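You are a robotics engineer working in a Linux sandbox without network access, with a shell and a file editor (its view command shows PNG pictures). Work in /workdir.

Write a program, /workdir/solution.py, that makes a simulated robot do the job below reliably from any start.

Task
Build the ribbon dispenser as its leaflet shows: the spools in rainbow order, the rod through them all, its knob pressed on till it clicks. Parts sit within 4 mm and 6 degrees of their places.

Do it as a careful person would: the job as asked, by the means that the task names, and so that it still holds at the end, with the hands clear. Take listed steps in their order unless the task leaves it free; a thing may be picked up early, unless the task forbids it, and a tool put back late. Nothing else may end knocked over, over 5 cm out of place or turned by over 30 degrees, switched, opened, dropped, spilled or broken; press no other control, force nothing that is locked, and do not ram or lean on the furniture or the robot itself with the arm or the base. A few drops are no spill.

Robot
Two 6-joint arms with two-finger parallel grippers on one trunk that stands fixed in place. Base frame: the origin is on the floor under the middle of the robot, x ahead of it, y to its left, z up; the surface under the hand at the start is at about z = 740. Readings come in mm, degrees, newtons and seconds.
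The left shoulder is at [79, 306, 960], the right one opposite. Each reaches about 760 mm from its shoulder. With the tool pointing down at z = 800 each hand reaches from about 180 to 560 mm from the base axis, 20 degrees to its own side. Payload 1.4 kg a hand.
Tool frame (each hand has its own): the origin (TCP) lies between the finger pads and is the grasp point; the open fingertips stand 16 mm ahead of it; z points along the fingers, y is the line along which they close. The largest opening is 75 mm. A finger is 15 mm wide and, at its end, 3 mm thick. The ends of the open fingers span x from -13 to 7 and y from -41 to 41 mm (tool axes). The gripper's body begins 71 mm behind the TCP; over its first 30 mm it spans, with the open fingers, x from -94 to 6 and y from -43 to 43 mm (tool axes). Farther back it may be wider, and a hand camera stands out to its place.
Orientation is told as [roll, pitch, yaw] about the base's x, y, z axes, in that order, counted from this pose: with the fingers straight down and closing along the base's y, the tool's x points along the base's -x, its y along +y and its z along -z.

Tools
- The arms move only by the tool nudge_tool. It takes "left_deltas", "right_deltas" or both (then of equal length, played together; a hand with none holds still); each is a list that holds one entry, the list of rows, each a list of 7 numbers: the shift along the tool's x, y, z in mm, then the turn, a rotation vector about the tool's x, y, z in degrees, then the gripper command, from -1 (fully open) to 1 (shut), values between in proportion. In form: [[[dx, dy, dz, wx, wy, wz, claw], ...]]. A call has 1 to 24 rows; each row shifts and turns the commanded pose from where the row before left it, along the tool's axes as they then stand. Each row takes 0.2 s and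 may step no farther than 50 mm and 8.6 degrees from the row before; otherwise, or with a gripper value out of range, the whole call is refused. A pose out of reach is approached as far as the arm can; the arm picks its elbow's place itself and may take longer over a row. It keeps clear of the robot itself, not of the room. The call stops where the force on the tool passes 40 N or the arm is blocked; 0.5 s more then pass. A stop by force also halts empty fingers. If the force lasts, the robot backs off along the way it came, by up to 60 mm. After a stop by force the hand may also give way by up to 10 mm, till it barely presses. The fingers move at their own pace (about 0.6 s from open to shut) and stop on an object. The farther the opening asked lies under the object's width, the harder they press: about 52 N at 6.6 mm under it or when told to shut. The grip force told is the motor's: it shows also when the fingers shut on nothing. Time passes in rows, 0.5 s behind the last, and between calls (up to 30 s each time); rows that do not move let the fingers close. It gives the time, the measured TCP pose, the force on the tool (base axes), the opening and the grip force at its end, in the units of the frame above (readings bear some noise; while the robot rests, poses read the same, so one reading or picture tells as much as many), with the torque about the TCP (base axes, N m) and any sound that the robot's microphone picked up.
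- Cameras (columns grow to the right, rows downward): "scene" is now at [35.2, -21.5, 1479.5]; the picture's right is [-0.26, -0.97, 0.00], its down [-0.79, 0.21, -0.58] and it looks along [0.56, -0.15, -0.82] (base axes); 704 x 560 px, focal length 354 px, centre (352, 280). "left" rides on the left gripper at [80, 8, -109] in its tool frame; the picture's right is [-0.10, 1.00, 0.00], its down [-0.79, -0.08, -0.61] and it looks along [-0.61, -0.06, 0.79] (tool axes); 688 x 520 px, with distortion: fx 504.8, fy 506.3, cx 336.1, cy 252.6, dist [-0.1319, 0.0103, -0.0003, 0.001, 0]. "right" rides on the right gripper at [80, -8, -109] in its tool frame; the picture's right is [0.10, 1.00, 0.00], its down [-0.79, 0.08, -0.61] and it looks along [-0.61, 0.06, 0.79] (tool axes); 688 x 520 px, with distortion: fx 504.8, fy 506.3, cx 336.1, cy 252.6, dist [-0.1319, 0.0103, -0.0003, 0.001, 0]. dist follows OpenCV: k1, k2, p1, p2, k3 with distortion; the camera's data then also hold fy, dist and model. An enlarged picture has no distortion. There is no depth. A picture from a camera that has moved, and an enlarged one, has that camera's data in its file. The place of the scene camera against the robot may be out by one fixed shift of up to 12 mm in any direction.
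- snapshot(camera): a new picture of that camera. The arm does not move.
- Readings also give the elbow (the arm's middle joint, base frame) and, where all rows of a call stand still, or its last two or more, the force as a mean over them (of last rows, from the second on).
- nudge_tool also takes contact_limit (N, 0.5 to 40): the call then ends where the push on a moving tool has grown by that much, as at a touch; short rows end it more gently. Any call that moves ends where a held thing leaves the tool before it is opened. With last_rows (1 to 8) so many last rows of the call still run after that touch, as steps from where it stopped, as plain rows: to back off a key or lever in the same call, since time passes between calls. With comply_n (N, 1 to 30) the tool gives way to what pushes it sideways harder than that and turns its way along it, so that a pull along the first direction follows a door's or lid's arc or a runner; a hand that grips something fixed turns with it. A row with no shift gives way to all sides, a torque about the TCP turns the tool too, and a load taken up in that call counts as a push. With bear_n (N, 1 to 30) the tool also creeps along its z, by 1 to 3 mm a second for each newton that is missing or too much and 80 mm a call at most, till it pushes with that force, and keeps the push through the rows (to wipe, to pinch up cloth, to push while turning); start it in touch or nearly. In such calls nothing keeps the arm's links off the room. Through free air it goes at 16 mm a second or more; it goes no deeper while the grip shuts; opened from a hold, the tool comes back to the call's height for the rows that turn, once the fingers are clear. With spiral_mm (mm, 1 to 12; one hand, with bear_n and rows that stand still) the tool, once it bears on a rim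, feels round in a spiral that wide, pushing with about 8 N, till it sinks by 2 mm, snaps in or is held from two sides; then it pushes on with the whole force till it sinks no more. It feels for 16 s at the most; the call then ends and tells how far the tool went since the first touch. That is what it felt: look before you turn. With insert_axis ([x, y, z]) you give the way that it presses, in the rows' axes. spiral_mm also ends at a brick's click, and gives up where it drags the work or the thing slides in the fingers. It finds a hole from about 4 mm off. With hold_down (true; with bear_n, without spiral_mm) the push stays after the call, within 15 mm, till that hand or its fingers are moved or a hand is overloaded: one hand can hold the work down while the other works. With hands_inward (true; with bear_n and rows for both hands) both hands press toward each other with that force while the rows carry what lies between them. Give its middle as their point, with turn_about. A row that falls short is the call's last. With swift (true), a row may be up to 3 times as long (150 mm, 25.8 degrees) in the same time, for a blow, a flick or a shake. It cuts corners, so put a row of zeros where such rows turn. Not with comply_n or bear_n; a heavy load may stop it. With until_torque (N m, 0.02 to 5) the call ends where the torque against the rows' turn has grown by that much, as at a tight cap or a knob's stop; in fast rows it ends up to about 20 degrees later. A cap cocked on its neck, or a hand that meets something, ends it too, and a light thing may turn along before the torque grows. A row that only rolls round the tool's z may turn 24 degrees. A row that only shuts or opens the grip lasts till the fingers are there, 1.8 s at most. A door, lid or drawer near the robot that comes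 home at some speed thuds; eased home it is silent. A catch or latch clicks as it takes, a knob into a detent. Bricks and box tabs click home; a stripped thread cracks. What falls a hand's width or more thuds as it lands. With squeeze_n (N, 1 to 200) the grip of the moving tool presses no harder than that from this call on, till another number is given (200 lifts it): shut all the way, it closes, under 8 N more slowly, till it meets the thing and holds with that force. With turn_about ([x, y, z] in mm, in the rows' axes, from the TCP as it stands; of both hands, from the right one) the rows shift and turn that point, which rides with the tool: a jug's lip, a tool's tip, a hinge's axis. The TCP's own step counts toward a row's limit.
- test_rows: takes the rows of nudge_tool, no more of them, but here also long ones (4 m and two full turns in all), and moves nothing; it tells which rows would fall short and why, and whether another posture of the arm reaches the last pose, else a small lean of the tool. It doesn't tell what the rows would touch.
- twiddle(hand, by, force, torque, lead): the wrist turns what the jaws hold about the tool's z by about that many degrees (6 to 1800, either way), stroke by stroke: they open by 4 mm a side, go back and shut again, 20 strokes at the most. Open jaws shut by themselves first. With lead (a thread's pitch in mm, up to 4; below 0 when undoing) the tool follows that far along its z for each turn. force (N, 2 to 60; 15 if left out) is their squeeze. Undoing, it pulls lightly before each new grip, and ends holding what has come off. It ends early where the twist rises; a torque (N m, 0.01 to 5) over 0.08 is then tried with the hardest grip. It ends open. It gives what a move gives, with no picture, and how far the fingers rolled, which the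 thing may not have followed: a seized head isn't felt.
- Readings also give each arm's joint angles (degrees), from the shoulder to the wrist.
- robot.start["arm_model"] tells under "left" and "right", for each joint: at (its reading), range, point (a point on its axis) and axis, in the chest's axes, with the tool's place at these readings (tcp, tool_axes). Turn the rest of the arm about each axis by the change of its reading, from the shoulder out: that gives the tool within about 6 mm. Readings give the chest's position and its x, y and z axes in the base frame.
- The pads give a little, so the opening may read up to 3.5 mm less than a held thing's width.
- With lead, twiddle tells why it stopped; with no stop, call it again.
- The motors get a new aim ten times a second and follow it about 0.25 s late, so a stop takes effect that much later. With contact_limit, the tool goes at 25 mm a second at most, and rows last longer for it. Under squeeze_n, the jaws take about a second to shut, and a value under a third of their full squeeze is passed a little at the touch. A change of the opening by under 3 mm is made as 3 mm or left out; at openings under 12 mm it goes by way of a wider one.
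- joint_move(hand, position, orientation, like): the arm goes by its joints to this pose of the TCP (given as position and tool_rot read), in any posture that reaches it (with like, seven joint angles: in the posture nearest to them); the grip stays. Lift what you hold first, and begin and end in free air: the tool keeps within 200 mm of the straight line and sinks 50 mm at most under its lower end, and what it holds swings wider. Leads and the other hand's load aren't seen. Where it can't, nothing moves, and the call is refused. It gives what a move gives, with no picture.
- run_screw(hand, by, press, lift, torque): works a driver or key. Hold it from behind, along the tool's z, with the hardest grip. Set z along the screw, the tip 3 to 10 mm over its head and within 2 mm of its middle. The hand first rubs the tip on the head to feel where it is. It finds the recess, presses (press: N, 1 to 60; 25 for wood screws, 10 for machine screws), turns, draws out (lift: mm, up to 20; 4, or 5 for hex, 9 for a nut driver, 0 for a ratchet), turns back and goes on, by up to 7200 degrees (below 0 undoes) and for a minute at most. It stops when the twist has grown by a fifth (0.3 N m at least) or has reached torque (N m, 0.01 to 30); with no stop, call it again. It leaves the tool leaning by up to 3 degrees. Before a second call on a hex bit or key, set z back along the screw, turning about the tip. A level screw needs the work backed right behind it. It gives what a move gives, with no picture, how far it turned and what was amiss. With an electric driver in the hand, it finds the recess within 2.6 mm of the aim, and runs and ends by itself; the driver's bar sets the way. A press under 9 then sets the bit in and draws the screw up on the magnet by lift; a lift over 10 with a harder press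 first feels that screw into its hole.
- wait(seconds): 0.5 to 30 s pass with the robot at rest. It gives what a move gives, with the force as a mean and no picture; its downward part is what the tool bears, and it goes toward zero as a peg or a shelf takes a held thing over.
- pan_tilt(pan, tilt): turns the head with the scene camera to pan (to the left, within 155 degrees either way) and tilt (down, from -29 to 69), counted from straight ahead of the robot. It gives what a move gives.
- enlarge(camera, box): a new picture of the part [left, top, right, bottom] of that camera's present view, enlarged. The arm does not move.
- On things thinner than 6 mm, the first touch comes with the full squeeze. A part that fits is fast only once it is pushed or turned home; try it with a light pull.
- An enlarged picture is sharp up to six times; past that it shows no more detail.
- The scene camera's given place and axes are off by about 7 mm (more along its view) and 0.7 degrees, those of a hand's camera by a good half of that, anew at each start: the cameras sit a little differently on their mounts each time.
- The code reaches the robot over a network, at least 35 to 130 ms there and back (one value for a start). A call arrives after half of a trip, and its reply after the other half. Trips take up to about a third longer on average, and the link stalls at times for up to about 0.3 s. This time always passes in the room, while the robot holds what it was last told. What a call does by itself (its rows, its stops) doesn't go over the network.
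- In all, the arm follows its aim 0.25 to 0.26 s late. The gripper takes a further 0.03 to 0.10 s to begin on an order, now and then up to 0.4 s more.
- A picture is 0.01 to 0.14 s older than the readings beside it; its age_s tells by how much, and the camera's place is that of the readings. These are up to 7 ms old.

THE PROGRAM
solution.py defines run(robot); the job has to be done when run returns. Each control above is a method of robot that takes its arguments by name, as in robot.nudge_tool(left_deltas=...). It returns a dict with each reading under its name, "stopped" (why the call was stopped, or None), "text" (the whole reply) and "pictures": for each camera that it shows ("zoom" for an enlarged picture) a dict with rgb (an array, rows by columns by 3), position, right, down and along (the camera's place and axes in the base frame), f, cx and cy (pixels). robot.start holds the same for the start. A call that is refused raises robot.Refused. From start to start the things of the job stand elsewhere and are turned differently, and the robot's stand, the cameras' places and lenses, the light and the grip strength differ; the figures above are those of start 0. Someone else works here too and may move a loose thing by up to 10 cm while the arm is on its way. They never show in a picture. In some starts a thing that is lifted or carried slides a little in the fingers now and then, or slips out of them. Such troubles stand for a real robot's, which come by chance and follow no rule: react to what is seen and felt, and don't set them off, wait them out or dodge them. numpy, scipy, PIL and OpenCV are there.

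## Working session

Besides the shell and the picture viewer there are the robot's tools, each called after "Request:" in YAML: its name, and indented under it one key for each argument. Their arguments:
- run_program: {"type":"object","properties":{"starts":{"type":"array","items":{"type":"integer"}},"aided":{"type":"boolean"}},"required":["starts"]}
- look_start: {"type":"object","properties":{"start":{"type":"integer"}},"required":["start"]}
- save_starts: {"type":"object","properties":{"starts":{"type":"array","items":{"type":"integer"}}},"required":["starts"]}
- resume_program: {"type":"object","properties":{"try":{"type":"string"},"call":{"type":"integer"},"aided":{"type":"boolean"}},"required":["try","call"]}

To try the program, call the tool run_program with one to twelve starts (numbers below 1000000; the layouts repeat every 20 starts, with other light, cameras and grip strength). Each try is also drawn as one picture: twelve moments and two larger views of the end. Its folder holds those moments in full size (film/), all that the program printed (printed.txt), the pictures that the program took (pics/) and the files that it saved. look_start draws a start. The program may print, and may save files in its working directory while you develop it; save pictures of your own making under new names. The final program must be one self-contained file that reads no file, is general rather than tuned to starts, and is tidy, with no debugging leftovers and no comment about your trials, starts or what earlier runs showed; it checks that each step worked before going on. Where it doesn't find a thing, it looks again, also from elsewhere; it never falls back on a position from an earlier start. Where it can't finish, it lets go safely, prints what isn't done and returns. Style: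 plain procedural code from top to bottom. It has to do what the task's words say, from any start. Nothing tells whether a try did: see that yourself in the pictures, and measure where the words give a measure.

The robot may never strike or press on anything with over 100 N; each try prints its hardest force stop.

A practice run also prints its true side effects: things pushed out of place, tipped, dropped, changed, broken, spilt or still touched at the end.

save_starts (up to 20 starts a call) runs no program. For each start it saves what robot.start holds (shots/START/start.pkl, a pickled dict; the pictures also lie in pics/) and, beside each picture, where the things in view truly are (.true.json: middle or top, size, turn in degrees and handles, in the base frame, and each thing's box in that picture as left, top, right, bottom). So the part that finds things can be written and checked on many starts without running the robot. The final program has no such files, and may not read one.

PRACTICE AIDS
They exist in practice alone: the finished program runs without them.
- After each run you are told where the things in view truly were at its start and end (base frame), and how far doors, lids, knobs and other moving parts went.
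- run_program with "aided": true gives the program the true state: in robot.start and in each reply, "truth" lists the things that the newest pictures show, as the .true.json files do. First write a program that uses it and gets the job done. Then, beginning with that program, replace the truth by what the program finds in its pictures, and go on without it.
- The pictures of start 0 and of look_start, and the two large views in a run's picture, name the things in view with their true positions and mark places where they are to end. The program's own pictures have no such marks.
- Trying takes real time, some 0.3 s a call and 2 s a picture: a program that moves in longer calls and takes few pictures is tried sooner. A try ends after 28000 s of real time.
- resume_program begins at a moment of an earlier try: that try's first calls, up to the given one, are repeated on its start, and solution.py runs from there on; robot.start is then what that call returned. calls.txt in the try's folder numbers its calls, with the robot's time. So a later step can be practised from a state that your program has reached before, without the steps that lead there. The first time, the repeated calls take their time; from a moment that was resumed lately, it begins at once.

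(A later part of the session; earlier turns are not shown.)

```bash
cd /workdir && ls && wc -l src/* && cat dev/cfg.json && cat dev/build.sh && cat dev/z_dev.py
```

```text
__pycache__
dev
pics
runs
shots
solution.py
src
start0
   89 src/a_geom.py
  188 src/b_shapes.py
  104 src/c_arm.py
  236 src/d_vision.py
  112 src/e_motion.py
  146 src/f_look.py
  136 src/g_find.py
  138 src/h_plan.py
  109 src/i_hands.py
  134 src/j_task.py
  129 src/k_run.py
 1521 total
{"last":99,"calls":22}
#!/bin/bash
# build.sh [extra dev file]: concatenates src into solution.py
cd /workdir; cat src/[a-y]_*.py $@ > solution.py; python3 -m py_compile solution.py && wc -l solution.py


# ======================= DEV ONLY
import pickle,os,json,time,traceback
CFG=json.load(open('/workdir/dev/cfg.json'))
np.set_printoptions(precision=2,suppress=True,linewidth=220)
LOG=None;CALLS=[0];NPIC=[0];VIEWS=[];T0=time.time()
def log(*a):
    print(*a,file=LOG,flush=True)
def fmt(v,n=1): return '['+' '.join(f'{x:.{n}f}' for x in v)+']'
class Counted:
    def __init__(s,r): s.r=r;s.start=r.start;s.Refused=r.Refused
    def __getattr__(s,n):
        f=getattr(s.r,n)
        def g(**k):
            if CALLS[0]>=CFG.get('calls',1e9): raise SystemError('call limit')
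            CALLS[0]+=1;r=f(**k)
            t=' '.join(l for l in r['text'].splitlines() if l.split(':')[0] not in r)
            if n=='nudge_tool' and (t or r['stopped']): log(f'   #{CALLS[0]} REMARK',r['stopped'],t[:600])
            if 'left_position' in r: print(CALLS[0],n[:5],r['clock'],','.join(x[0]+str(len(k[x][0])) for x in k if 'deltas' in x),*[fmt(r[h+'_position'])+fmt(r[h+'_tool_rot'])+'F'+fmt(r[h+'_ft_force'])+f"w{r[h+'_width']} g{r[h+'_gripper_force']} |" for h in HANDS],file=TRACE,flush=True)
            for key in r:
                if 'sound' in key or 'heard' in key: log(f'   #{CALLS[0]} SOUND',r[key])
            return r
        return g
def draw(view,things,others,col,im):
    try: p,t,l=visible_edges(view,things,others)
    except ValueError: return
    if len(p):
        for (u,v) in edge_pixels(view,p[~l],t[~l])[0]: cv2.circle(im,(int(u*16),int(v*16)),8,col,-1,cv2.LINE_AA,4)
_hv=hand_view
def hand_view(job,hand,spot=None):
    before=tool_now(job,hand);v=_hv(job,hand,spot);v['hand']=hand;v['call']=CALLS[0]
    v['jump']=offset(before,tool_now(job,hand));VIEWS.append(v);del VIEWS[:-4]
    if v['match']<0.6 or norm(v['jump'][:3])>4 or CFG.get('views'): log(f"     #{CALLS[0]} view {hand} m{v['match']:.2f} jump {fmt(v['jump'])}")
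    if v['match']<0.5: save(job,v,None)
    return v
def save(job,v,part):
    im=np.clip(v['rgb'],0,255).astype(np.uint8);hands=hand_things(job,'left')+hand_things(job,'right')
    draw(v,[t for t in standing(job) if t is not part],hands,(0,255,255),im)
    if part is not None: draw(v,[part],[t for t in standing(job)+hands if t is not part],(0,255,0),im)
    cv2.imwrite(f"v{v['call']:04d}.jpg",im[:,:,::-1],[1,85])
_la=look_at
def look_at(job,hand,part,*a,**k):
    VIEWS.clear();g=job[hand].get('grasp');p0=part['pose'];r=_la(job,hand,part,*a,**k);held=job[hand]['held'] is part
    for v in VIEWS: save(job,v,part)
    log(f"   #{CALLS[0]} look {'held' if held else 'free'} {int(r)} q{part['quality']:.2f} m{fmt([v['match'] for v in VIEWS],2)} at {fmt(offset(np.eye(4),part['pose'] if part['pose'][0,0]>0 else part['pose']@turn(Z,180)))}",
        ('slid '+fmt(untwist(job[hand]['grasp']@inv(g)))) if held else 'tool '+fmt(apply(inv(part['pose']),tool_now(job,hand)[:3,3])),f"w{width_of(job,hand):.1f} F{fmt(job['reading'][hand+'_ft_force'],0)}")
    return r
_ri=run_in
def run_in(job,hand,aim,away):
    r=_ri(job,hand,aim,away)
    if CFG.get('lag'): log('      lag',fmt(job[hand]['lag']),fmt(np.degrees(joint_turns(job[hand],job[hand]['aim'])[0]-joint_turns(job[hand],job[hand]['told'])[0]),2))
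    return r
_fm=find_missing
def find_missing(job,view):
    _fm(job,view);view['call']=CALLS[0];save(job,view,None);pickle.dump((view,job['parts']),open(f'fm{CALLS[0]}.pkl','wb'));log('missing',missing_parts(job))
_cb=check_board
def check_board(job):
    a=job['board']['pose'];_cb(job)
    if a is not job['board']['pose']: log('   BOARD',fmt(untwist(job['board']['pose']),2))
_lr=look_round
def look_round(job,*a):
    log(f'  #{CALLS[0]} LOOKROUND',a);print('lookround',CALLS[0],a);return _lr(job,*a)
_dr=drive
def drive(job,paths,**o):
    r=_dr(job,paths,**o)
    if not r: log(f'   #{CALLS[0]} SHORT',*[h+fmt(tool_numbers(job[h]['told']),0)+'->'+fmt(tool_numbers(p[-1]),0) for h,p in paths.items()])
    return r
_take=take
def take(job,part,plan):
    log(f"  #{CALLS[0]} take {plan['hand']} {part['colour']} {part['kind']} cost {plan['cost']:.1f}",fmt(tool_numbers(plan['start']@plan['grasp']),0),'->',fmt(tool_numbers(plan['goal']@plan['grasp']),0))
    return _take(job,part,plan)
def checkpoint(job,k):
    pickle.dump((CALLS[0],k,job['robot'].start,{n:v for n,v in job.items() if n!='robot'}),open(f'ck{k:02d}.pkl','wb'))
    log(f'== step {k} at call {CALLS[0]} clock {job["reading"]["clock"]} real {time.time()-T0:.0f}')
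def run(robot):
    global LOG,TRACE
    TRACE=open('trace.txt','w');LOG=open('log.txt','w');robot=Counted(robot);first=0
    try:
        if robot.start.get('clock',1)>0.5 or 'arm_model' not in robot.start:
            CALLS[0],first,robot.start,job=pickle.load(open(CFG['resume'],'rb'));job['robot']=robot
            for p in job['parts']+[job['board']]: p['shape']=SHAPES[p['kind']]
        else:
            job=begin(robot);log('missing',missing_parts(job),'kit',fmt(untwist(job['kit'])))
        for k,step in enumerate(STEPS):
            if first<=k<CFG.get('last',99):
                checkpoint(job,k)
                if not fill(job,*step): print('FAILED',k);break
        else: checkpoint(job,min(CFG.get('last',99),k+1));[stand_by(job,h) for h in HANDS];print('DONE')
    except SystemError: pass
    except Exception:
        log(traceback.format_exc());print(traceback.format_exc()[-600:])
```

```bash
cd /workdir && cat src/a_geom.py src/b_shapes.py src/c_arm.py
```

```text
from functools import lru_cache

import cv2
import numpy as np
from scipy.spatial import ConvexHull
from scipy.spatial.transform import Rotation

# ---------------------------------------------------------------- poses (4 x 4 matrices, mm)

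X, Y, Z = np.eye(3)
DOWN = np.diag([-1.0, 1.0, -1.0, 1.0])


def shift(x=0.0, y=0.0, z=0.0):
    T = np.eye(4)
    T[:3, 3] = x, y, z
    return T


def turn(axis, degrees):
    T = np.eye(4)
    T[:3, :3] = cv2.Rodrigues(np.radians(degrees) * np.asarray(axis, float))[0]
    return T


def inv(T):
    U = np.eye(4)
    U[:3, :3] = T[:3, :3].T
    U[:3, 3] = -T[:3, :3].T @ T[:3, 3]
    return U


def apply(T, points):
    return np.asarray(points, float) @ T[:3, :3].T + T[:3, 3]


def twist(step):
    """The pose for a shift (mm) and a rotation vector (degrees)."""
    return shift(*step[:3]) @ turn(step[3:], 1.0)


def untwist(T):
    return np.r_[T[:3, 3], Rotation.from_matrix(T[:3, :3]).as_rotvec(degrees=True)]


def offset(A, B):
    """The shift and turn that take pose A to pose B, along the axes that both are given in."""
    return np.r_[B[:3, 3] - A[:3, 3], untwist(B @ inv(A))[3:]]


def moved(T, step):
    """Pose T shifted, and turned about its own origin, along the axes that it is given in."""
    U = turn(step[3:], 1.0) @ T
    U[:3, 3] = T[:3, 3] + step[:3]
    return U


def norm(v):
    return float(np.linalg.norm(v))


def both_parts(T):
    """Takes a shift and turn along a pose's own axes to the axes that the pose is given in."""
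    return np.kron(np.eye(2), T[:3, :3])


def doubt_at(doubt, frame, pose):
    """A doubt (sigmas or a covariance) about steps of one frame, as the covariance of steps of a pose fixed to it."""
    link = inv(pose) @ frame
    spread = both_parts(link)
    spread[:3, 3:] = np.radians(np.cross(link[:3, 3], link[:3, :3].T)).T
    return spread @ (np.diag(np.square(doubt)) if np.ndim(doubt) == 1 else doubt) @ spread.T


def lifted(T, height):
    return shift(0, 0, height) @ T


def tool_pose(position, yaw=0.0, lean=(0.0, 0.0)):
    """A tool that points down, turned about the vertical and then leaned about x and y."""
    return shift(*position) @ turn([*lean, 0], 1.0) @ turn(Z, yaw) @ DOWN


def tool_numbers(T):
    """The position, yaw and lean of a tool's pose, as one row."""
    axis = np.cross(-Z, T[:3, 2])
    lean = axis * np.degrees(np.arctan2(norm(axis), -T[2, 2])) / max(norm(axis), 1e-9)
    upright = turn(lean, -1.0) @ T @ DOWN
    return np.r_[T[:3, 3], np.degrees(np.arctan2(upright[1, 0], upright[0, 0])), lean[:2]]


# ---------------------------------------------------------------- shapes: edges to look for, solids that hide them

def new_shape():
    return {"points": np.zeros((0, 3)), "tangents": np.zeros((0, 3)), "line": np.zeros(0, bool),
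            "drums": [], "solids": []}


def add_edge(shape, a, b, step=2.0, line=False):
    a, b = np.array(a, float), np.array(b, float)
    count = max(1, round(norm(b - a) / step))
    along = np.linspace(0, 1, count + 2)[1:-1, None]
    shape["points"] = np.vstack([shape["points"], a + along * (b - a)])
    shape["tangents"] = np.vstack([shape["tangents"], np.tile((b - a) / norm(b - a), (count, 1))])
    shape["line"] = np.r_[shape["line"], np.full(count, line)]


def add_loop(shape, corners, step=2.0):
    for a, b in zip(corners, np.roll(corners, -1, axis=0)):
        add_edge(shape, a, b, step)


def add_solid(shape, corners):
    corners = np.array(corners, float)
    planes = np.unique(ConvexHull(corners).equations.round(5), axis=0)
    middle = (corners.min(0) + corners.max(0)) / 2
    shape["solids"].append((planes, middle, np.linalg.norm(corners - middle, axis=1).max(), corners))


def box_corners(xs, ys, zs):
    return [(x, y, z) for x in xs for y in ys for z in zs]


def rectangle(xs, ys, z):
    return np.array([(xs[0], ys[0], z), (xs[1], ys[0], z), (xs[1], ys[1], z), (xs[0], ys[1], z)], float)


def arc(radius, y, z=0.0, first=0.0, last=360.0, step=2.0):
    """Points of a circle round an axis that runs along y at height z."""
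    count = max(12, round(np.radians(last - first) * radius / step))
    angles = np.radians(np.linspace(first, last, count + 1))
    return np.c_[radius * np.cos(angles), np.full(count + 1, y), z + radius * np.sin(angles)]


def add_ring(shape, radius, y, z=0.0):
    add_loop(shape, arc(radius, y, z)[:-1], 4.0)


def add_drum(shape, radius, y0, y1, rims=True):
    shape["drums"].append((radius, y0, y1))
    add_solid(shape, np.vstack([arc(radius, y, step=radius / 4)[:-1] for y in (y0, y1)]))
    for y in (y0, y1) if rims else ():
        add_ring(shape, radius, y)


def add_sheet(shape, outline, across):
    """The edges of a flat part: its outline on both faces, and the short edges at its corners."""
    outline, across = np.array(outline, float), np.array(across, float)
    for side in (-0.5, 0.5):
        add_loop(shape, outline + side * across)
    for before, corner, after in zip(np.roll(outline, 1, 0), outline, np.roll(outline, -1, 0)):
        if (corner - before) @ (after - corner) < 0.5 * norm(corner - before) * norm(after - corner):
            add_edge(shape, corner - across / 2, corner + across / 2, 1.0)


# The kit's frame has its origin on the mat under the middle of the base board, z up and y along the rod.

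BOARD_TOP, SLOT_FLOOR, AXIS_HEIGHT, PLATE_TOP = 20.0, 8.0, 48.0, 92.0
PLATE_Y, DIVIDER_YS, RAIL_X = 91.0, (-60.0, -30.0, 0.0, 30.0, 60.0), 37.0


def board_shape():
    shape = new_shape()
    add_loop(shape, rectangle((-51.9, 51.9), (-111.9, 111.9), BOARD_TOP), 3.0)
    add_solid(shape, box_corners((-52, 52), (-112, 112), (0, BOARD_TOP)))
    for y, half in [(-PLATE_Y, 3.4), (PLATE_Y, 3.4)] + [(y, 2.4) for y in DIVIDER_YS]:
        for side in (-1, 1):
            add_edge(shape, (-28.4, y + side * half, BOARD_TOP), (28.4, y + side * half, BOARD_TOP), 3.0)
            add_edge(shape, (side * 28.45, y - half, BOARD_TOP), (side * 28.45, y + half, BOARD_TOP), 1.0)
    for y in range(-75, 76, 30):
        for x in (-19, 19):
            add_solid(shape, box_corners((x - 2.5, x + 2.5), (y - 10, y + 10), (BOARD_TOP, BOARD_TOP + 3)))
    return shape


def mat_shape():
    shape = new_shape()
    add_loop(shape, rectangle((-160.3, 159.6), (-389.8, 389.8), 0), 6.0)
    for x in range(-140, 141, 20):
        add_edge(shape, (x - 0.1, -385, 0), (x - 0.1, 385, 0), 8.0, True)
    for y in range(-370, 371, 20):
        add_edge(shape, (-155, y - 0.1, 0), (155, y - 0.1, 0), 8.0, True)
    return shape


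def plate_shape():
    shape = new_shape()
    half = [(28, 0), (28, 12.4), (48, 12.4), (48, 84), (40.4, 84), (40.4, 74), (33.6, 74), (33.6, 84)]
    add_sheet(shape, [(x, 0, z) for x, z in half] + [(-x, 0, z) for x, z in half[::-1]], 6 * Y)
    for y in (-3, 3):
        add_ring(shape, 5.9, y, 40)
    for xs, zs in (((-28, 28), (0, 20)), ((-48, 48), (12.4, 74)), ((-33.6, 33.6), (70, 84)),
                   ((40.4, 48), (70, 84)), ((-48, -40.4), (70, 84))):
        add_solid(shape, box_corners(xs, (-3, 3), zs))
    return shape


def divider_shape():
    shape = new_shape()
    outline = np.vstack([arc(28, 0, 46, 0, 180, 4.0), [(-28, 0, 0), (28, 0, 0)]])
    add_sheet(shape, outline, 4 * Y)
    add_solid(shape, np.vstack([outline - 2 * Y, outline + 2 * Y]))
    for y in (-2, 2):
        add_ring(shape, 9, y, 40)
    return shape


def spool_shape():
    shape = new_shape()
    add_drum(shape, 26.3, -9.8, 9.8, False)
    add_drum(shape, 28, -11, -9.8)
    add_drum(shape, 28, 9.8, 11)
    for y in (-11, 11):
        add_ring(shape, 10, y)
        add_ring(shape, 15.2, y)
    return shape


def rod_shape():
    shape = new_shape()
    add_drum(shape, 5, -91, 109.8, False)
    add_drum(shape, 12, -110, -92.5)
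    for radius, y in ((8.9, -113), (10.5, -91), (5, 109.8), (2.6, 113)):
        add_ring(shape, radius, y)
    return shape


def knob_shape():
    shape = new_shape()
    add_drum(shape, 11.9, -11.5, 8.4)
    add_solid(shape, np.vstack([arc(11.9, 8.4, step=3.0)[:-1], arc(9.1, 11.5, step=3.0)[:-1]]))
    add_ring(shape, 9.1, 11.5)
    add_ring(shape, 5.2, -11.5)
    return shape


def rail_shape():
    shape = new_shape()
    half = [(87.6, 0), (87.6, 10), (94.4, 10), (94.4, 0), (108, 0), (108, 20)]
    add_sheet(shape, [(0, y, z) for y, z in half] + [(0, -y, z) for y, z in half[::-1]], 6 * X)
    for ys, zs in (((-108, 108), (10, 20)), ((-87.6, 87.6), (0, 15)), ((94.4, 108), (0, 15)), ((-108, -94.4), (0, 15))):
        add_solid(shape, box_corners((-3, 3), ys, zs))
    return shape


def finger_outline(width):
    """The edges of the fingers that their own camera sees against the room, in the tool's frame."""
    shape = new_shape()
    for side in (-1, 1):
        for a, b, step in (((6.57, 4.34, 5), (6.65, 7.78, -14), 1.0), ((6.82, 11.27, -22), (6.79, 23.0, -50), 2.0),
                           ((-18.0, 0.16, 0), (-46.0, 2.02, -31.4), 2.0), ((6.0, 0.7, 15.3), (6.0, 1.8, 15.3), 0.3)):
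            add_edge(shape, *((x, side * (width / 2 + y), z) for x, y, z in (a, b)), step)
    return shape


@lru_cache(maxsize=None)
def gripper_shape(width):
    """The gripper with its wrist and camera, a little oversize, in the tool's frame."""
    shape = new_shape()
    sections = [(16, -5.5, 3), (-14, -31, 8.3), (-52, -76, 24.5), (-72, -94, 27)]
    for side in (-1, 1):
        for pair in zip(sections, sections[1:]):
            corners = [(x, side * (width / 2 + y), z) for z, back, thick in pair for x in (back, 7.2) for y in (0, thick)]
            add_solid(shape, corners)
            for a, b in zip(corners[:4], corners[4:]):
                add_edge(shape, a, b, 2.5)
    for spans in (((-96, 10), (-66, 66), (-101, -62)), ((-94, -10), (-34, 34), (-205, -101))):
        add_solid(shape, box_corners(*spans))
    for spans in (((-96, 10), (-66, 66), (-101, -62)), ((-94, -10), (-34, 34), (-205, -101)), ((62, 102), (-26, 26), (-132, -92))):
        for z in spans[2]:
            add_loop(shape, rectangle(*spans[:2], z), 8.0)
    shape["points"] = np.vstack([shape["points"], *(solid[3] for solid in shape["solids"])])
    return shape


SHAPES = {"board": board_shape(), "mat": mat_shape(), "plate": plate_shape(), "divider": divider_shape(),
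          "spool": spool_shape(), "rod": rod_shape(), "knob": knob_shape(), "rail": rail_shape()}


# ---------------------------------------------------------------- the arms: reach, and where the tools truly are

HANDS = ("left", "right")
SIDE = {"left": 1, "right": -1}
OTHER = {"left": "right", "right": "left"}
TOLD_MOUNT = {"left": twist([80.1, 7.9, -108.9, -28.45, -31.35, 91.78]),
              "right": twist([80.1, -7.9, -108.7, -30.56, -27.70, 81.11])}

# The readings are off by: joint zeros, a shift and turn of the arm's foot and of its tool, sag, and a local rest.
LOCAL_ERROR = np.array([1.2, 1.2, 0.6, 0.25, 0.25, 0.3])
ARM_ERROR = np.r_[[3.0] * 6, [14.0] * 3, [0.7] * 3, [4.0] * 3, [1.0] * 3, [1.0] * 6, LOCAL_ERROR]


def told_tool(reading, hand):
    pose = shift(*reading[hand + "_position"])
    pose[:3, :3] = Rotation.from_euler("xyz", reading[hand + "_tool_rot"], degrees=True).as_matrix()
    return pose @ DOWN


def new_arm(start, hand):
    """An arm's state. Its geometry is given in its own plane: axes across, out and up, and joints as up + i out."""
    model, joints = start["arm_model"][hand], [0, 1, 3, 4, 5, 6]
    points, axes = np.array(model["point"])[joints] + start["chest position"], np.array(model["axis"])[joints]
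    wrist = points[4] + axes[4] * (axes[4] @ (points[5] - points[4]))
    plane = shift(*points[0])
    plane[:3, :3] = np.c_[axes[1], np.cross(Z, axes[1]), Z]
    senses = np.sign(np.sum(axes @ plane[:3, :3] * (Z, X, X, X, Y, -Z), axis=1))
    tool = told_tool(start, hand)
    last_link = inv(tool) @ shift(*wrist - points[0]) @ plane
    return {"plane": plane, "joints": apply(inv(plane), [*points[:4], wrist]) @ (0, -1j, 1), "last link": last_link,
            "limits": np.sort((np.array(model["range"]).T - model["at"])[:, joints] * senses, axis=0),
            "told": tool, "aim": tool, "lag": np.zeros(6), "claw": -1.0, "mount": TOLD_MOUNT[hand],
            "errors": np.zeros(len(ARM_ERROR)), "doubt": np.diag(ARM_ERROR ** 2), "held": None, "watching": False}


def joint_turns(arm, tool):
    """How far each joint is from its start (radians) for a told pose of the tool, and the room left to the limits."""
    link = inv(arm["plane"]) @ tool @ arm["last link"]
    swing = np.arctan2(link[0, 3], -link[1, 3])
    link = turn(Z, -np.degrees(swing)) @ link
    nod, wag, roll = np.arctan2(-link[1, 2], link[2, 2]), np.arcsin(np.clip(link[0, 2], -1, 1)), np.arctan2(link[0, 1], link[0, 0])
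    shoulder, upper, fore, hand = np.diff(arm["joints"])
    span = link[2, 3] - 1j * link[1, 3] - shoulder - hand * np.exp(1j * nod)
    bend = np.arccos(min(1, (abs(span) ** 2 - abs(upper) ** 2 - abs(fore) ** 2) / (2 * abs(upper * fore))))
    elbow = bend - np.angle(fore / upper)
    lift = np.angle(span / (upper + fore * np.exp(1j * elbow)))
    turns = np.array([swing, lift, elbow, nod - lift - elbow, wag, roll])
    low, high = arm["limits"] - np.degrees(turns)
    return turns, min(-low.max(), high.min(), abs(upper) + abs(fore) - abs(span) - 5)


def joint_axes(arm, tool):
    """A point on each joint's axis and the axis itself, for a told pose of the tool."""
    turns = joint_turns(arm, tool)[0]
    plane, nods = arm["plane"] @ turn(Z, np.degrees(turns[0])), np.cumsum([0, *turns[1:4]])
    flat = np.cumsum([0, *np.diff(arm["joints"]) * np.exp(1j * nods), 0])
    axes = np.array([Z, X, X, X, (0, np.cos(nods[3]), np.sin(nods[3]))]) @ plane[:3, :3].T
    return apply(plane, np.c_[np.zeros(6), -flat.imag, flat.real]), np.vstack([axes, -(tool @ arm["last link"])[:3, 2]])


def error_slopes(job, hand, told):
    """How the tool's true pose depends on the arm's errors, for a told pose in the kit's frame."""
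    points, axes = joint_axes(job[hand], job["kit"] @ told)
    points, axes = apply(inv(job["kit"]), points), axes @ job["kit"][:3, :3]
    by_joint = np.vstack([np.radians(np.cross(axes, told[:3, 3] - points)).T, axes.T])
    by_foot = np.eye(6)
    by_foot[:3, 3:] = np.radians(np.cross(np.eye(3), told[:3, 3])).T
    return np.hstack([by_joint, by_foot, both_parts(told), by_joint * by_joint[2] / np.radians(300), np.eye(6)])


def told_now(job, hand):
    return inv(job["kit"]) @ job[hand]["told"]


def tool_now(job, hand):
    """The best guess of the tool's true pose, in the kit's frame."""
    told = told_now(job, hand)
    return moved(told, error_slopes(job, hand, told) @ job[hand]["errors"])


def told_for(job, hand, pose):
    """What the robot will tell, in its own frame, when the tool truly has this pose."""
    told = pose
    for _ in range(2):
        told = moved(pose, -error_slopes(job, hand, told) @ job[hand]["errors"])
    return job["kit"] @ told


def forget_local_error(arm, travel):
    keep = np.r_[np.ones(len(ARM_ERROR) - 6), np.full(6, 0.9 * np.exp(-travel / 80))]
    arm["errors"] = arm["errors"] * keep
    arm["doubt"] = arm["doubt"] * np.outer(keep, keep) + np.diag((1 - keep ** 2) * ARM_ERROR ** 2)


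def learn_error(job, hand, seen, noise):
    """Take a measured pose of the tool into the arm's error model (a Kalman filter)."""
    arm, told = job[hand], told_now(job, hand)
    slopes = error_slopes(job, hand, told)
    gain = arm["doubt"] @ slopes.T @ np.linalg.inv(slopes @ arm["doubt"] @ slopes.T + noise)
    arm["errors"] = arm["errors"] + gain @ (offset(told, seen) - slopes @ arm["errors"])
    doubt = arm["doubt"] - gain @ slopes @ arm["doubt"]
    arm["doubt"] = (doubt + doubt.T) / 2
```

```bash
cd /workdir && cat src/d_vision.py src/e_motion.py
```

```text
# ---------------------------------------------------------------- pictures and edge fitting

def make_view(picture):
    """A picture without distortion, with its pinhole data and the camera's pose as the robot tells it."""
    rgb = picture["rgb"].astype(np.float32)
    f, cx, cy = picture["f"], picture["cx"] - 0.5, picture["cy"] - 0.5
    valid = np.ones(rgb.shape[:2], np.uint8)
    if "dist" in picture:
        lens = np.array([[f, 0, cx], [0, picture["fy"], cy], [0, 0, 1]])
        cx, cy = cx + 30, cy + 20
        maps = cv2.initUndistortRectifyMap(lens, np.array(picture["dist"]), None,
                                           np.array([[f, 0, cx], [0, f, cy], [0, 0, 1]]),
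                                           (rgb.shape[1] + 60, rgb.shape[0] + 40), cv2.CV_32FC1)
        rgb = cv2.remap(rgb, *maps, cv2.INTER_CUBIC, borderMode=cv2.BORDER_REPLICATE)
        valid = cv2.remap(valid, *maps, cv2.INTER_NEAREST)
    valid = cv2.erode(valid, np.ones((9, 9), np.uint8), borderValue=0)
    told = shift(*picture["position"])
    told[:3, :3] = Rotation.from_matrix(np.c_[picture["right"], picture["down"], picture["along"]]).as_matrix()
    rgb = cv2.GaussianBlur(rgb, (0, 0), 0.7)
    return {"rgb": rgb, "tone": np.log(np.maximum(rgb, 0) + 25), "valid": valid, "f": f, "centre": np.array([cx, cy]),
            "told": told, "pose": told.copy(), "riders": []}


def project(view, points):
    """Pixels of points that are given in the camera's frame."""
    return view["f"] * points[..., :2] / np.maximum(points[..., 2:], 1e-3) + view["centre"]


def pixel_values(image, pixels):
    """The image at the nearest pixels; zero outside of it."""
    u, v = np.rint(np.clip(pixels[..., 0], -1, 9999)).astype(int), np.rint(np.clip(pixels[..., 1], -1, 9999)).astype(int)
    inside = (u >= 0) & (v >= 0) & (u < image.shape[1]) & (v < image.shape[0])
    values = image[np.where(inside, v, 0), np.where(inside, u, 0)]
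    values[~inside] = 0
    return values


def hidden(eye, points, things):
    """Which points a solid of these things hides from the eye."""
    result = np.zeros(len(points), bool)
    for thing in things:
        back = inv(thing["pose"])
        start = apply(back, eye)
        rays = apply(back, points) - start
        length = np.linalg.norm(rays, axis=1)
        rays /= length[:, None]
        for planes, middle, radius, _ in thing["shape"]["solids"]:
            along = rays @ (middle - start)
            near = np.flatnonzero((norm(middle - start) ** 2 - along ** 2 < radius ** 2) & (along < length + radius) & ~result)
            if len(near):
                slope = rays[near] @ planes[:, :3].T
                reach = -(planes[:, :3] @ start + planes[:, 3] + 0.04) / np.where(np.abs(slope) < 1e-9, 1e-9, slope)
                enter = np.where(slope <= -1e-9, reach, 0).max(1)
                leave = np.where(slope > -1e-9, reach, 1e9).min(1)
                result[near] = (enter < leave) & (enter < length[near] - 0.2)
    return result


def thing_edges(thing, eye):
    """Points along a thing's edges and along the outlines of its round parts, with their directions."""
    shape = thing["shape"]
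    points, tangents, line = [shape["points"]], [shape["tangents"]], [shape["line"]]
    x, _, z = apply(inv(thing["pose"]), eye)
    for radius, y0, y1 in shape["drums"]:
        if np.hypot(x, z) > radius:
            ys = np.linspace(y0, y1, round((y1 - y0) / 2) + 2)[1:-1]
            for angle in np.arctan2(z, x) + np.array([-1, 1]) * np.arccos(radius / np.hypot(x, z)):
                points.append(radius * np.array([np.cos(angle), 0, np.sin(angle)]) + ys[:, None] * Y)
                tangents.append(np.tile(Y, (len(ys), 1)))
                line.append(np.zeros(len(ys), bool))
    return apply(thing["pose"], np.vstack(points)), np.vstack(tangents) @ thing["pose"][:3, :3].T, np.concatenate(line)


def visible_edges(view, things, others=(), margin=0):
    """The edges of these things that the view should show."""
    eye = view["pose"][:3, 3]
    points, tangents, line = (np.concatenate(c) for c in zip(*[thing_edges(thing, eye) for thing in things]))
    local = apply(inv(view["pose"]), points)
    pixels = project(view, local)
    size = np.array(view["valid"].shape[::-1])
    keep = (local[:, 2] > 25) & np.all((pixels > -margin) & (pixels < size + margin), axis=1)
    keep &= np.abs(np.sum(tangents * (points - eye), axis=1)) < 0.97 * np.linalg.norm(local, axis=1)
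    riders = [dict(thing, pose=view["pose"] @ thing["pose"]) for thing in view["riders"]]
    keep[keep] = ~hidden(eye, points[keep], [*riders, *things, *others])
    return points[keep], tangents[keep], line[keep]


def edge_pixels(view, points, tangents):
    """Pixels of edge points and the unit normals of the edges in the picture."""
    back = inv(view["pose"])
    pixels = project(view, apply(back, points))
    along = project(view, apply(back, points + 0.1 * tangents)) - pixels
    along /= np.linalg.norm(along, axis=1, keepdims=True) + 1e-12
    return pixels, np.c_[-along[:, 1], along[:, 0]]


def find_edges(view, pixels, normals, line, reach):
    """Up to four edges (or bright lines) across each pixel's normal: their distances and their strengths."""
    steps = np.arange(-reach - 3, reach + 4)
    along = np.c_[normals[:, 1], -normals[:, 0]] * np.where(line, 2.5, 0.8)[:, None]
    profile = 0
    for side in range(-2, 3):
        where = ((pixels + side * along)[:, None] + steps[:, None] * normals[:, None]).astype(np.float32)
        profile = profile + cv2.remap(view["tone"], where, None, cv2.INTER_LINEAR, borderMode=cv2.BORDER_REPLICATE) / 5
    step = np.linalg.norm(profile[:, 3:-1] - profile[:, 1:-3], axis=2) / 0.07
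    grey = profile.mean(2)
    ridge = np.minimum(grey[:, 2:-2] - grey[:, :-4], grey[:, 2:-2] - grey[:, 4:])
    crest = (grey[:, 2:-2] - (grey[:, :-4] + grey[:, 4:]) / 2) / 0.015
    response = np.where(line[:, None], crest, step)
    before, here, after = response[:, :-2], response[:, 1:-1], response[:, 2:]
    peak = (here >= before) & (here > after) & (here > 0.6) & (~line[:, None] | (ridge[:, 1:-1] > 0))
    place = steps[3:-3] + 0.5 * (before - after) / np.minimum(before - 2 * here + after, -1e-6)
    strength = np.where(peak, here, 0)
    best = np.argsort(-strength, axis=1)[:, :4]
    strength = np.take_along_axis(strength, best, 1)
    strength *= strength > 0.25 * strength[:, :1]
    strength *= pixel_values(view["valid"], pixels)[:, None]
    return np.where(strength > 0, np.take_along_axis(place, best, 1), 1e3), strength


def edge_slopes(view, points, normals, pose, is_camera):
    """How far edge pixels move along their normals for small steps of a pose along its own axes."""
    back = inv(view["pose"])
    local = apply(back, points)
    pull = np.c_[normals, -np.sum(normals * local[:, :2], axis=1) / local[:, 2]] * view["f"] / local[:, 2:]
    if is_camera:
        pull = -pull
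    pull = pull @ (back @ pose)[:3, :3]
    return np.c_[pull, np.radians(np.cross(apply(inv(pose), points), pull))]


def settle_fit(slopes, places, weight, stiffness, astray, scales):
    """The robust least-squares step that lays predicted edges on found ones, held back by a prior."""
    step = np.zeros(len(astray))
    for scale in scales:
        gaps = places - (slopes @ step)[:, None]
        nearest = np.abs(gaps).argmin(1)[:, None]
        gap, place = np.take_along_axis(gaps, nearest, 1)[:, 0], np.take_along_axis(places, nearest, 1)[:, 0]
        trust = weight * np.exp(-0.5 * np.minimum(gap / scale, 9) ** 2) * (np.abs(gap) < 4 * scale) / max(scale, 1) ** 2
        information = (slopes.T * trust) @ slopes
        step = np.linalg.solve(information + stiffness, (slopes.T * trust) @ place - stiffness @ astray)
    return step, gap, information


def stiffness_of(sigma):
    sigma = np.asarray(sigma, float)
    return np.diag(sigma ** -2.0) if sigma.ndim == 1 else np.linalg.inv(sigma)


def fit(views, subject, things, others, sigma, prior=None, reaches=(10, 5, 3)):
    """Refine the pose of a view or of a thing from the edges of the things; tell how well they match."""
    prior = subject["pose"] if prior is None else prior
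    stiffness = stiffness_of(sigma)
    result = {"match": 0.0, "count": 0, "score": 0.0, "information": np.zeros((6, 6))}
    for reach in reaches:
        parts = []
        for view in views:
            points, tangents, line = visible_edges(view, things, others)
            pixels, normals = edge_pixels(view, points, tangents)
            keep = pixel_values(view["valid"], pixels) > 0
            if keep.any():
                places, _ = find_edges(view, pixels[keep], normals[keep], line[keep], reach)
                parts.append((edge_slopes(view, points[keep], normals[keep], subject["pose"], subject is view), places, line[keep]))
        if not parts:
            return result
        slopes, places, line = (np.concatenate(c) for c in zip(*parts))
        step, gap, information = settle_fit(slopes, places, np.where(line, 0.3, 1.0), stiffness,
                                            untwist(inv(prior) @ subject["pose"]), np.geomspace(reach / 2, 0.8, 8))
        subject["pose"] = subject["pose"] @ twist(step)
        hit = np.exp(-0.5 * np.minimum(np.abs(gap), 9) ** 2)
        weight = np.where(line, 0.3, 1.0)
        result = {"match": float(hit @ weight / weight.sum()), "count": float(weight.sum()), "score": float(hit @ weight),
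                  "information": information}
    return result


def edge_maps(view):
    """Half-size maps of how edge-like the picture is across each of eight directions."""
    if "maps" not in view:
        tone = cv2.resize(view["tone"], None, fx=0.5, fy=0.5, interpolation=cv2.INTER_AREA)
        du, dv = cv2.Sobel(tone, -1, 1, 0) / 4, cv2.Sobel(tone, -1, 0, 1) / 4
        uu, vv, uv = (du * du).sum(2), (dv * dv).sum(2), (du * dv).sum(2)
        size, direction = np.sqrt(uu + vv), np.arctan2(2 * uv, uu - vv) / 2
        size = size / (size + 0.2) * (size > 0.7 * cv2.dilate(size, np.ones((3, 3), np.uint8)))
        size *= cv2.resize(view["valid"], size.shape[::-1], interpolation=cv2.INTER_NEAREST)
        maps = [size * np.cos(direction - k * np.pi / 8) ** 12 for k in range(8)]
        view["maps"] = np.array([cv2.GaussianBlur(cv2.dilate(m, np.ones((2, 2), np.uint8)), (0, 0), 1.0) for m in maps], np.float32)
    return view["maps"]


def best_slide(view, pixels, normals, reach):
    """The slide in the picture, within reach, that lays these edge pixels best on edges; and its score."""
    half = int(reach / 2)
    pad = 2 * half + 1
    if view.get("padded", (None,))[0] != pad:
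        view["padded"] = pad, np.pad(edge_maps(view), ((0, 0), (pad, pad), (pad, pad)))
    windows = np.lib.stride_tricks.sliding_window_view(view["padded"][1], (pad, pad), axis=(1, 2))
    u, v = (np.clip(np.rint(pixels[:, k] / 2) + pad - half, 0, windows.shape[2 - k] - 1).astype(int) for k in (0, 1))
    total = windows[np.rint(np.arctan2(normals[:, 1], normals[:, 0]) * 8 / np.pi).astype(int) % 8, v, u].mean(0)
    row, column = np.unravel_index(total.argmax(), total.shape)
    return 2.0 * np.array([column - half, row - half]), float(total.max())


def search(view, subject, things, others, sigma, reach, tries=60, keep=5):
    """Like fit, for a pose that is known only roughly: many guesses are slid over the picture first."""
    prior, stiffness, is_camera = subject["pose"], stiffness_of(sigma), subject is view
    points, tangents, line = visible_edges(view, things, others, reach / 2)
    stride = np.count_nonzero(~line) // 300 + 1
    points, tangents = points[~line][::stride], tangents[~line][::stride]
    guesses = [(0.0, prior)]
    spread = np.linalg.cholesky(np.linalg.inv(stiffness))
    for draw in np.random.default_rng(0).normal(size=(tries if len(points) > 10 else 0, 6)):
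        pose, carry, slide, score = prior @ twist(spread @ draw), np.eye(4), None, 0.0
        wanted = edge_pixels(dict(view, pose=prior) if is_camera else view, points, tangents)[0]
        for _ in range(2):
            for _ in range(2):
                subject["pose"], carry = pose, np.eye(4) if is_camera else pose @ inv(prior)
                there = apply(carry, points)
                pixels = project(view, apply(inv(view["pose"]), there))
                slopes = np.array([edge_slopes(view, there, np.tile(n, (len(there), 1)), pose, is_camera).mean(0) for n in np.eye(2)])
                gain = np.linalg.solve(stiffness + slopes.T @ slopes * 4, slopes.T * 4)
                pose = pose @ twist(gain @ (wanted - pixels).mean(0))
            subject["pose"], carry = pose, np.eye(4) if is_camera else pose @ inv(prior)
            if slide is None:
                pixels, normals = edge_pixels(view, apply(carry, points), tangents @ carry[:3, :3].T)
                slide, score = best_slide(view, pixels, normals, reach)
                wanted = pixels + slide
        guesses.append((score, pose))
    results = []
    for _, pose in [guesses[0], *sorted(guesses[1:], key=lambda guess: -guess[0])[:keep]]:
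        subject["pose"] = pose
        results.append((fit([view], subject, things, others, sigma, prior, (16, 10, 5, 3)), subject["pose"]))
    result, subject["pose"] = max(results, key=lambda r: r[0]["score"] * r[0]["match"])
    return result


# ---------------------------------------------------------------- moving

FAST, BRISK, SLOW, CREEP = (35.0, 6.0), (15.0, 4.0), (6.0, 2.0), (1.2, 0.6)


def take_reading(job, reading):
    job["reading"] = reading
    for hand in HANDS:
        job[hand]["told"] = told_tool(reading, hand)


def width_of(job, hand):
    return job["reading"][hand + "_width"]


def path_through(start, aims, pace):
    """Poses no farther apart than the pace (mm, degrees), from a start through these aims."""
    path = []
    for aim in aims:
        first, last = tool_numbers(start), tool_numbers(aim)
        count = int(max(norm((last - first)[:3]) / pace[0], norm((last - first)[3:]) / pace[1])) + 1
        shares = np.arange(1, count + 1) / count
        if pace == FAST and count > 1:
            shares = np.r_[0.3 / count, shares[:-1], 1 - 0.4 / count, 1 - 0.1 / count, 1]
        path += [tool_pose(row[:3], row[3], row[4:]) for row in first + np.outer(shares, last - first)]
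        start = aim
    return path


def drive(job, paths, **options):
    """Lead the commanded poses of one or both hands along paths; tell whether they got to the end."""
    length = max(len(path) for path in paths.values())
    for hand, path in paths.items():
        forget_local_error(job[hand], norm(offset(job[hand]["aim"], path[-1]) * [1, 1, 1, 3, 3, 3]))
    for first in range(0, length, 24):
        rows = {}
        for hand, path in paths.items():
            arm, rows[hand + "_deltas"] = job[hand], [[]]
            for k in range(first, min(first + 24, length)):
                aim = path[min(k, len(path) - 1)]
                rows[hand + "_deltas"][0].append([*untwist(inv(arm["aim"]) @ aim).tolist(), arm["claw"]])
                arm["aim"] = aim
        take_reading(job, job["robot"].nudge_tool(**rows, **options))
        if job["reading"]["stopped"] or any(fell_short(job, hand) for hand in paths):
            for hand in paths:
                job[hand]["aim"] = moved(job[hand]["told"], job[hand]["lag"])
            return False
    return True


def trail(job, hand):
    """How much farther than usual the tool is behind its aim."""
    return offset(job[hand]["told"], job[hand]["aim"]) - job[hand]["lag"]


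def fell_short(job, hand):
    """Whether the tool is farther behind its aim than the push on it explains."""
    gap = trail(job, hand)
    push = max(0, -gap[:3] @ job["reading"][hand + "_ft_force"] / max(norm(gap[:3]), 1e-6))
    return norm(gap[:3]) > 12 + 5 * push or norm(gap[3:]) > 5 + 1.5 * norm(job["reading"][hand + "_ft_force"])


def came_to_rest(job, hand):
    """After a move in free air: note how the tool lags, and tell whether nothing has held it back."""
    if norm(trail(job, hand)[:3]) > 14:
        return False
    job[hand]["lag"] = np.clip(job[hand]["lag"] + trail(job, hand), -15, 15)
    return True


def within_reach(arm, aim):
    """The aim, leaned as little as it takes for the arm to reach it."""
    across = np.cross(aim[:3, 3] - arm["plane"][:3, 3], Z)
    for lean in sorted(range(-30, 31, 2), key=abs):
        leaned = moved(aim, np.r_[0, 0, 0, across * lean / norm(across)])
        if joint_turns(arm, leaned)[1] > 1.5:
            return leaned
    return aim


def aim_for(job, hand, pose):
    return moved(told_for(job, hand, pose), job[hand]["lag"])


def travel(job, routes, pace=FAST):
    """Take one or both tools through true poses in free air; tell whether they arrived."""
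    paths = {}
    for hand, poses in routes.items():
        path = path_through(job[hand]["aim"], [aim_for(job, hand, pose) for pose in poses], pace)
        paths[hand] = path_through(job[hand]["aim"], [within_reach(job[hand], aim) for aim in path], (45.0, 7.5))
    return drive(job, paths) and all([came_to_rest(job, hand) for hand in routes])


def set_opening(job, hand, width, **options):
    job[hand]["claw"] = float(np.clip(1 - width / 37.5, -1, 1))
    drive(job, {hand: [job[hand]["aim"]] * 2}, **options)


def glide(job, hand, aims, pace=SLOW, **options):
    return drive(job, {hand: path_through(job[hand]["aim"], aims, pace)}, **options)


def run_in(job, hand, aim, away):
    """Come to an aim with each joint turning the same way as every time, so that their friction repeats."""
    by_joint = both_parts(job["kit"]) @ error_slopes(job, hand, inv(job["kit"]) @ aim)[:, :6]
    wag = -np.sign(by_joint[:3, 0] @ by_joint[:3, 4])
    away = both_parts(job["kit"]) @ np.r_[away, 0, 0, 0]
    first = moved(aim, away + by_joint @ [0.9, 0, 0, 0, 0.9 * wag, 0.9])
    path = path_through(job[hand]["aim"], [first], BRISK) + [first] + path_through(first, [moved(aim, away / 2), aim], (4.0, 1.0))
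    return drive(job, {hand: path}) and came_to_rest(job, hand)
```

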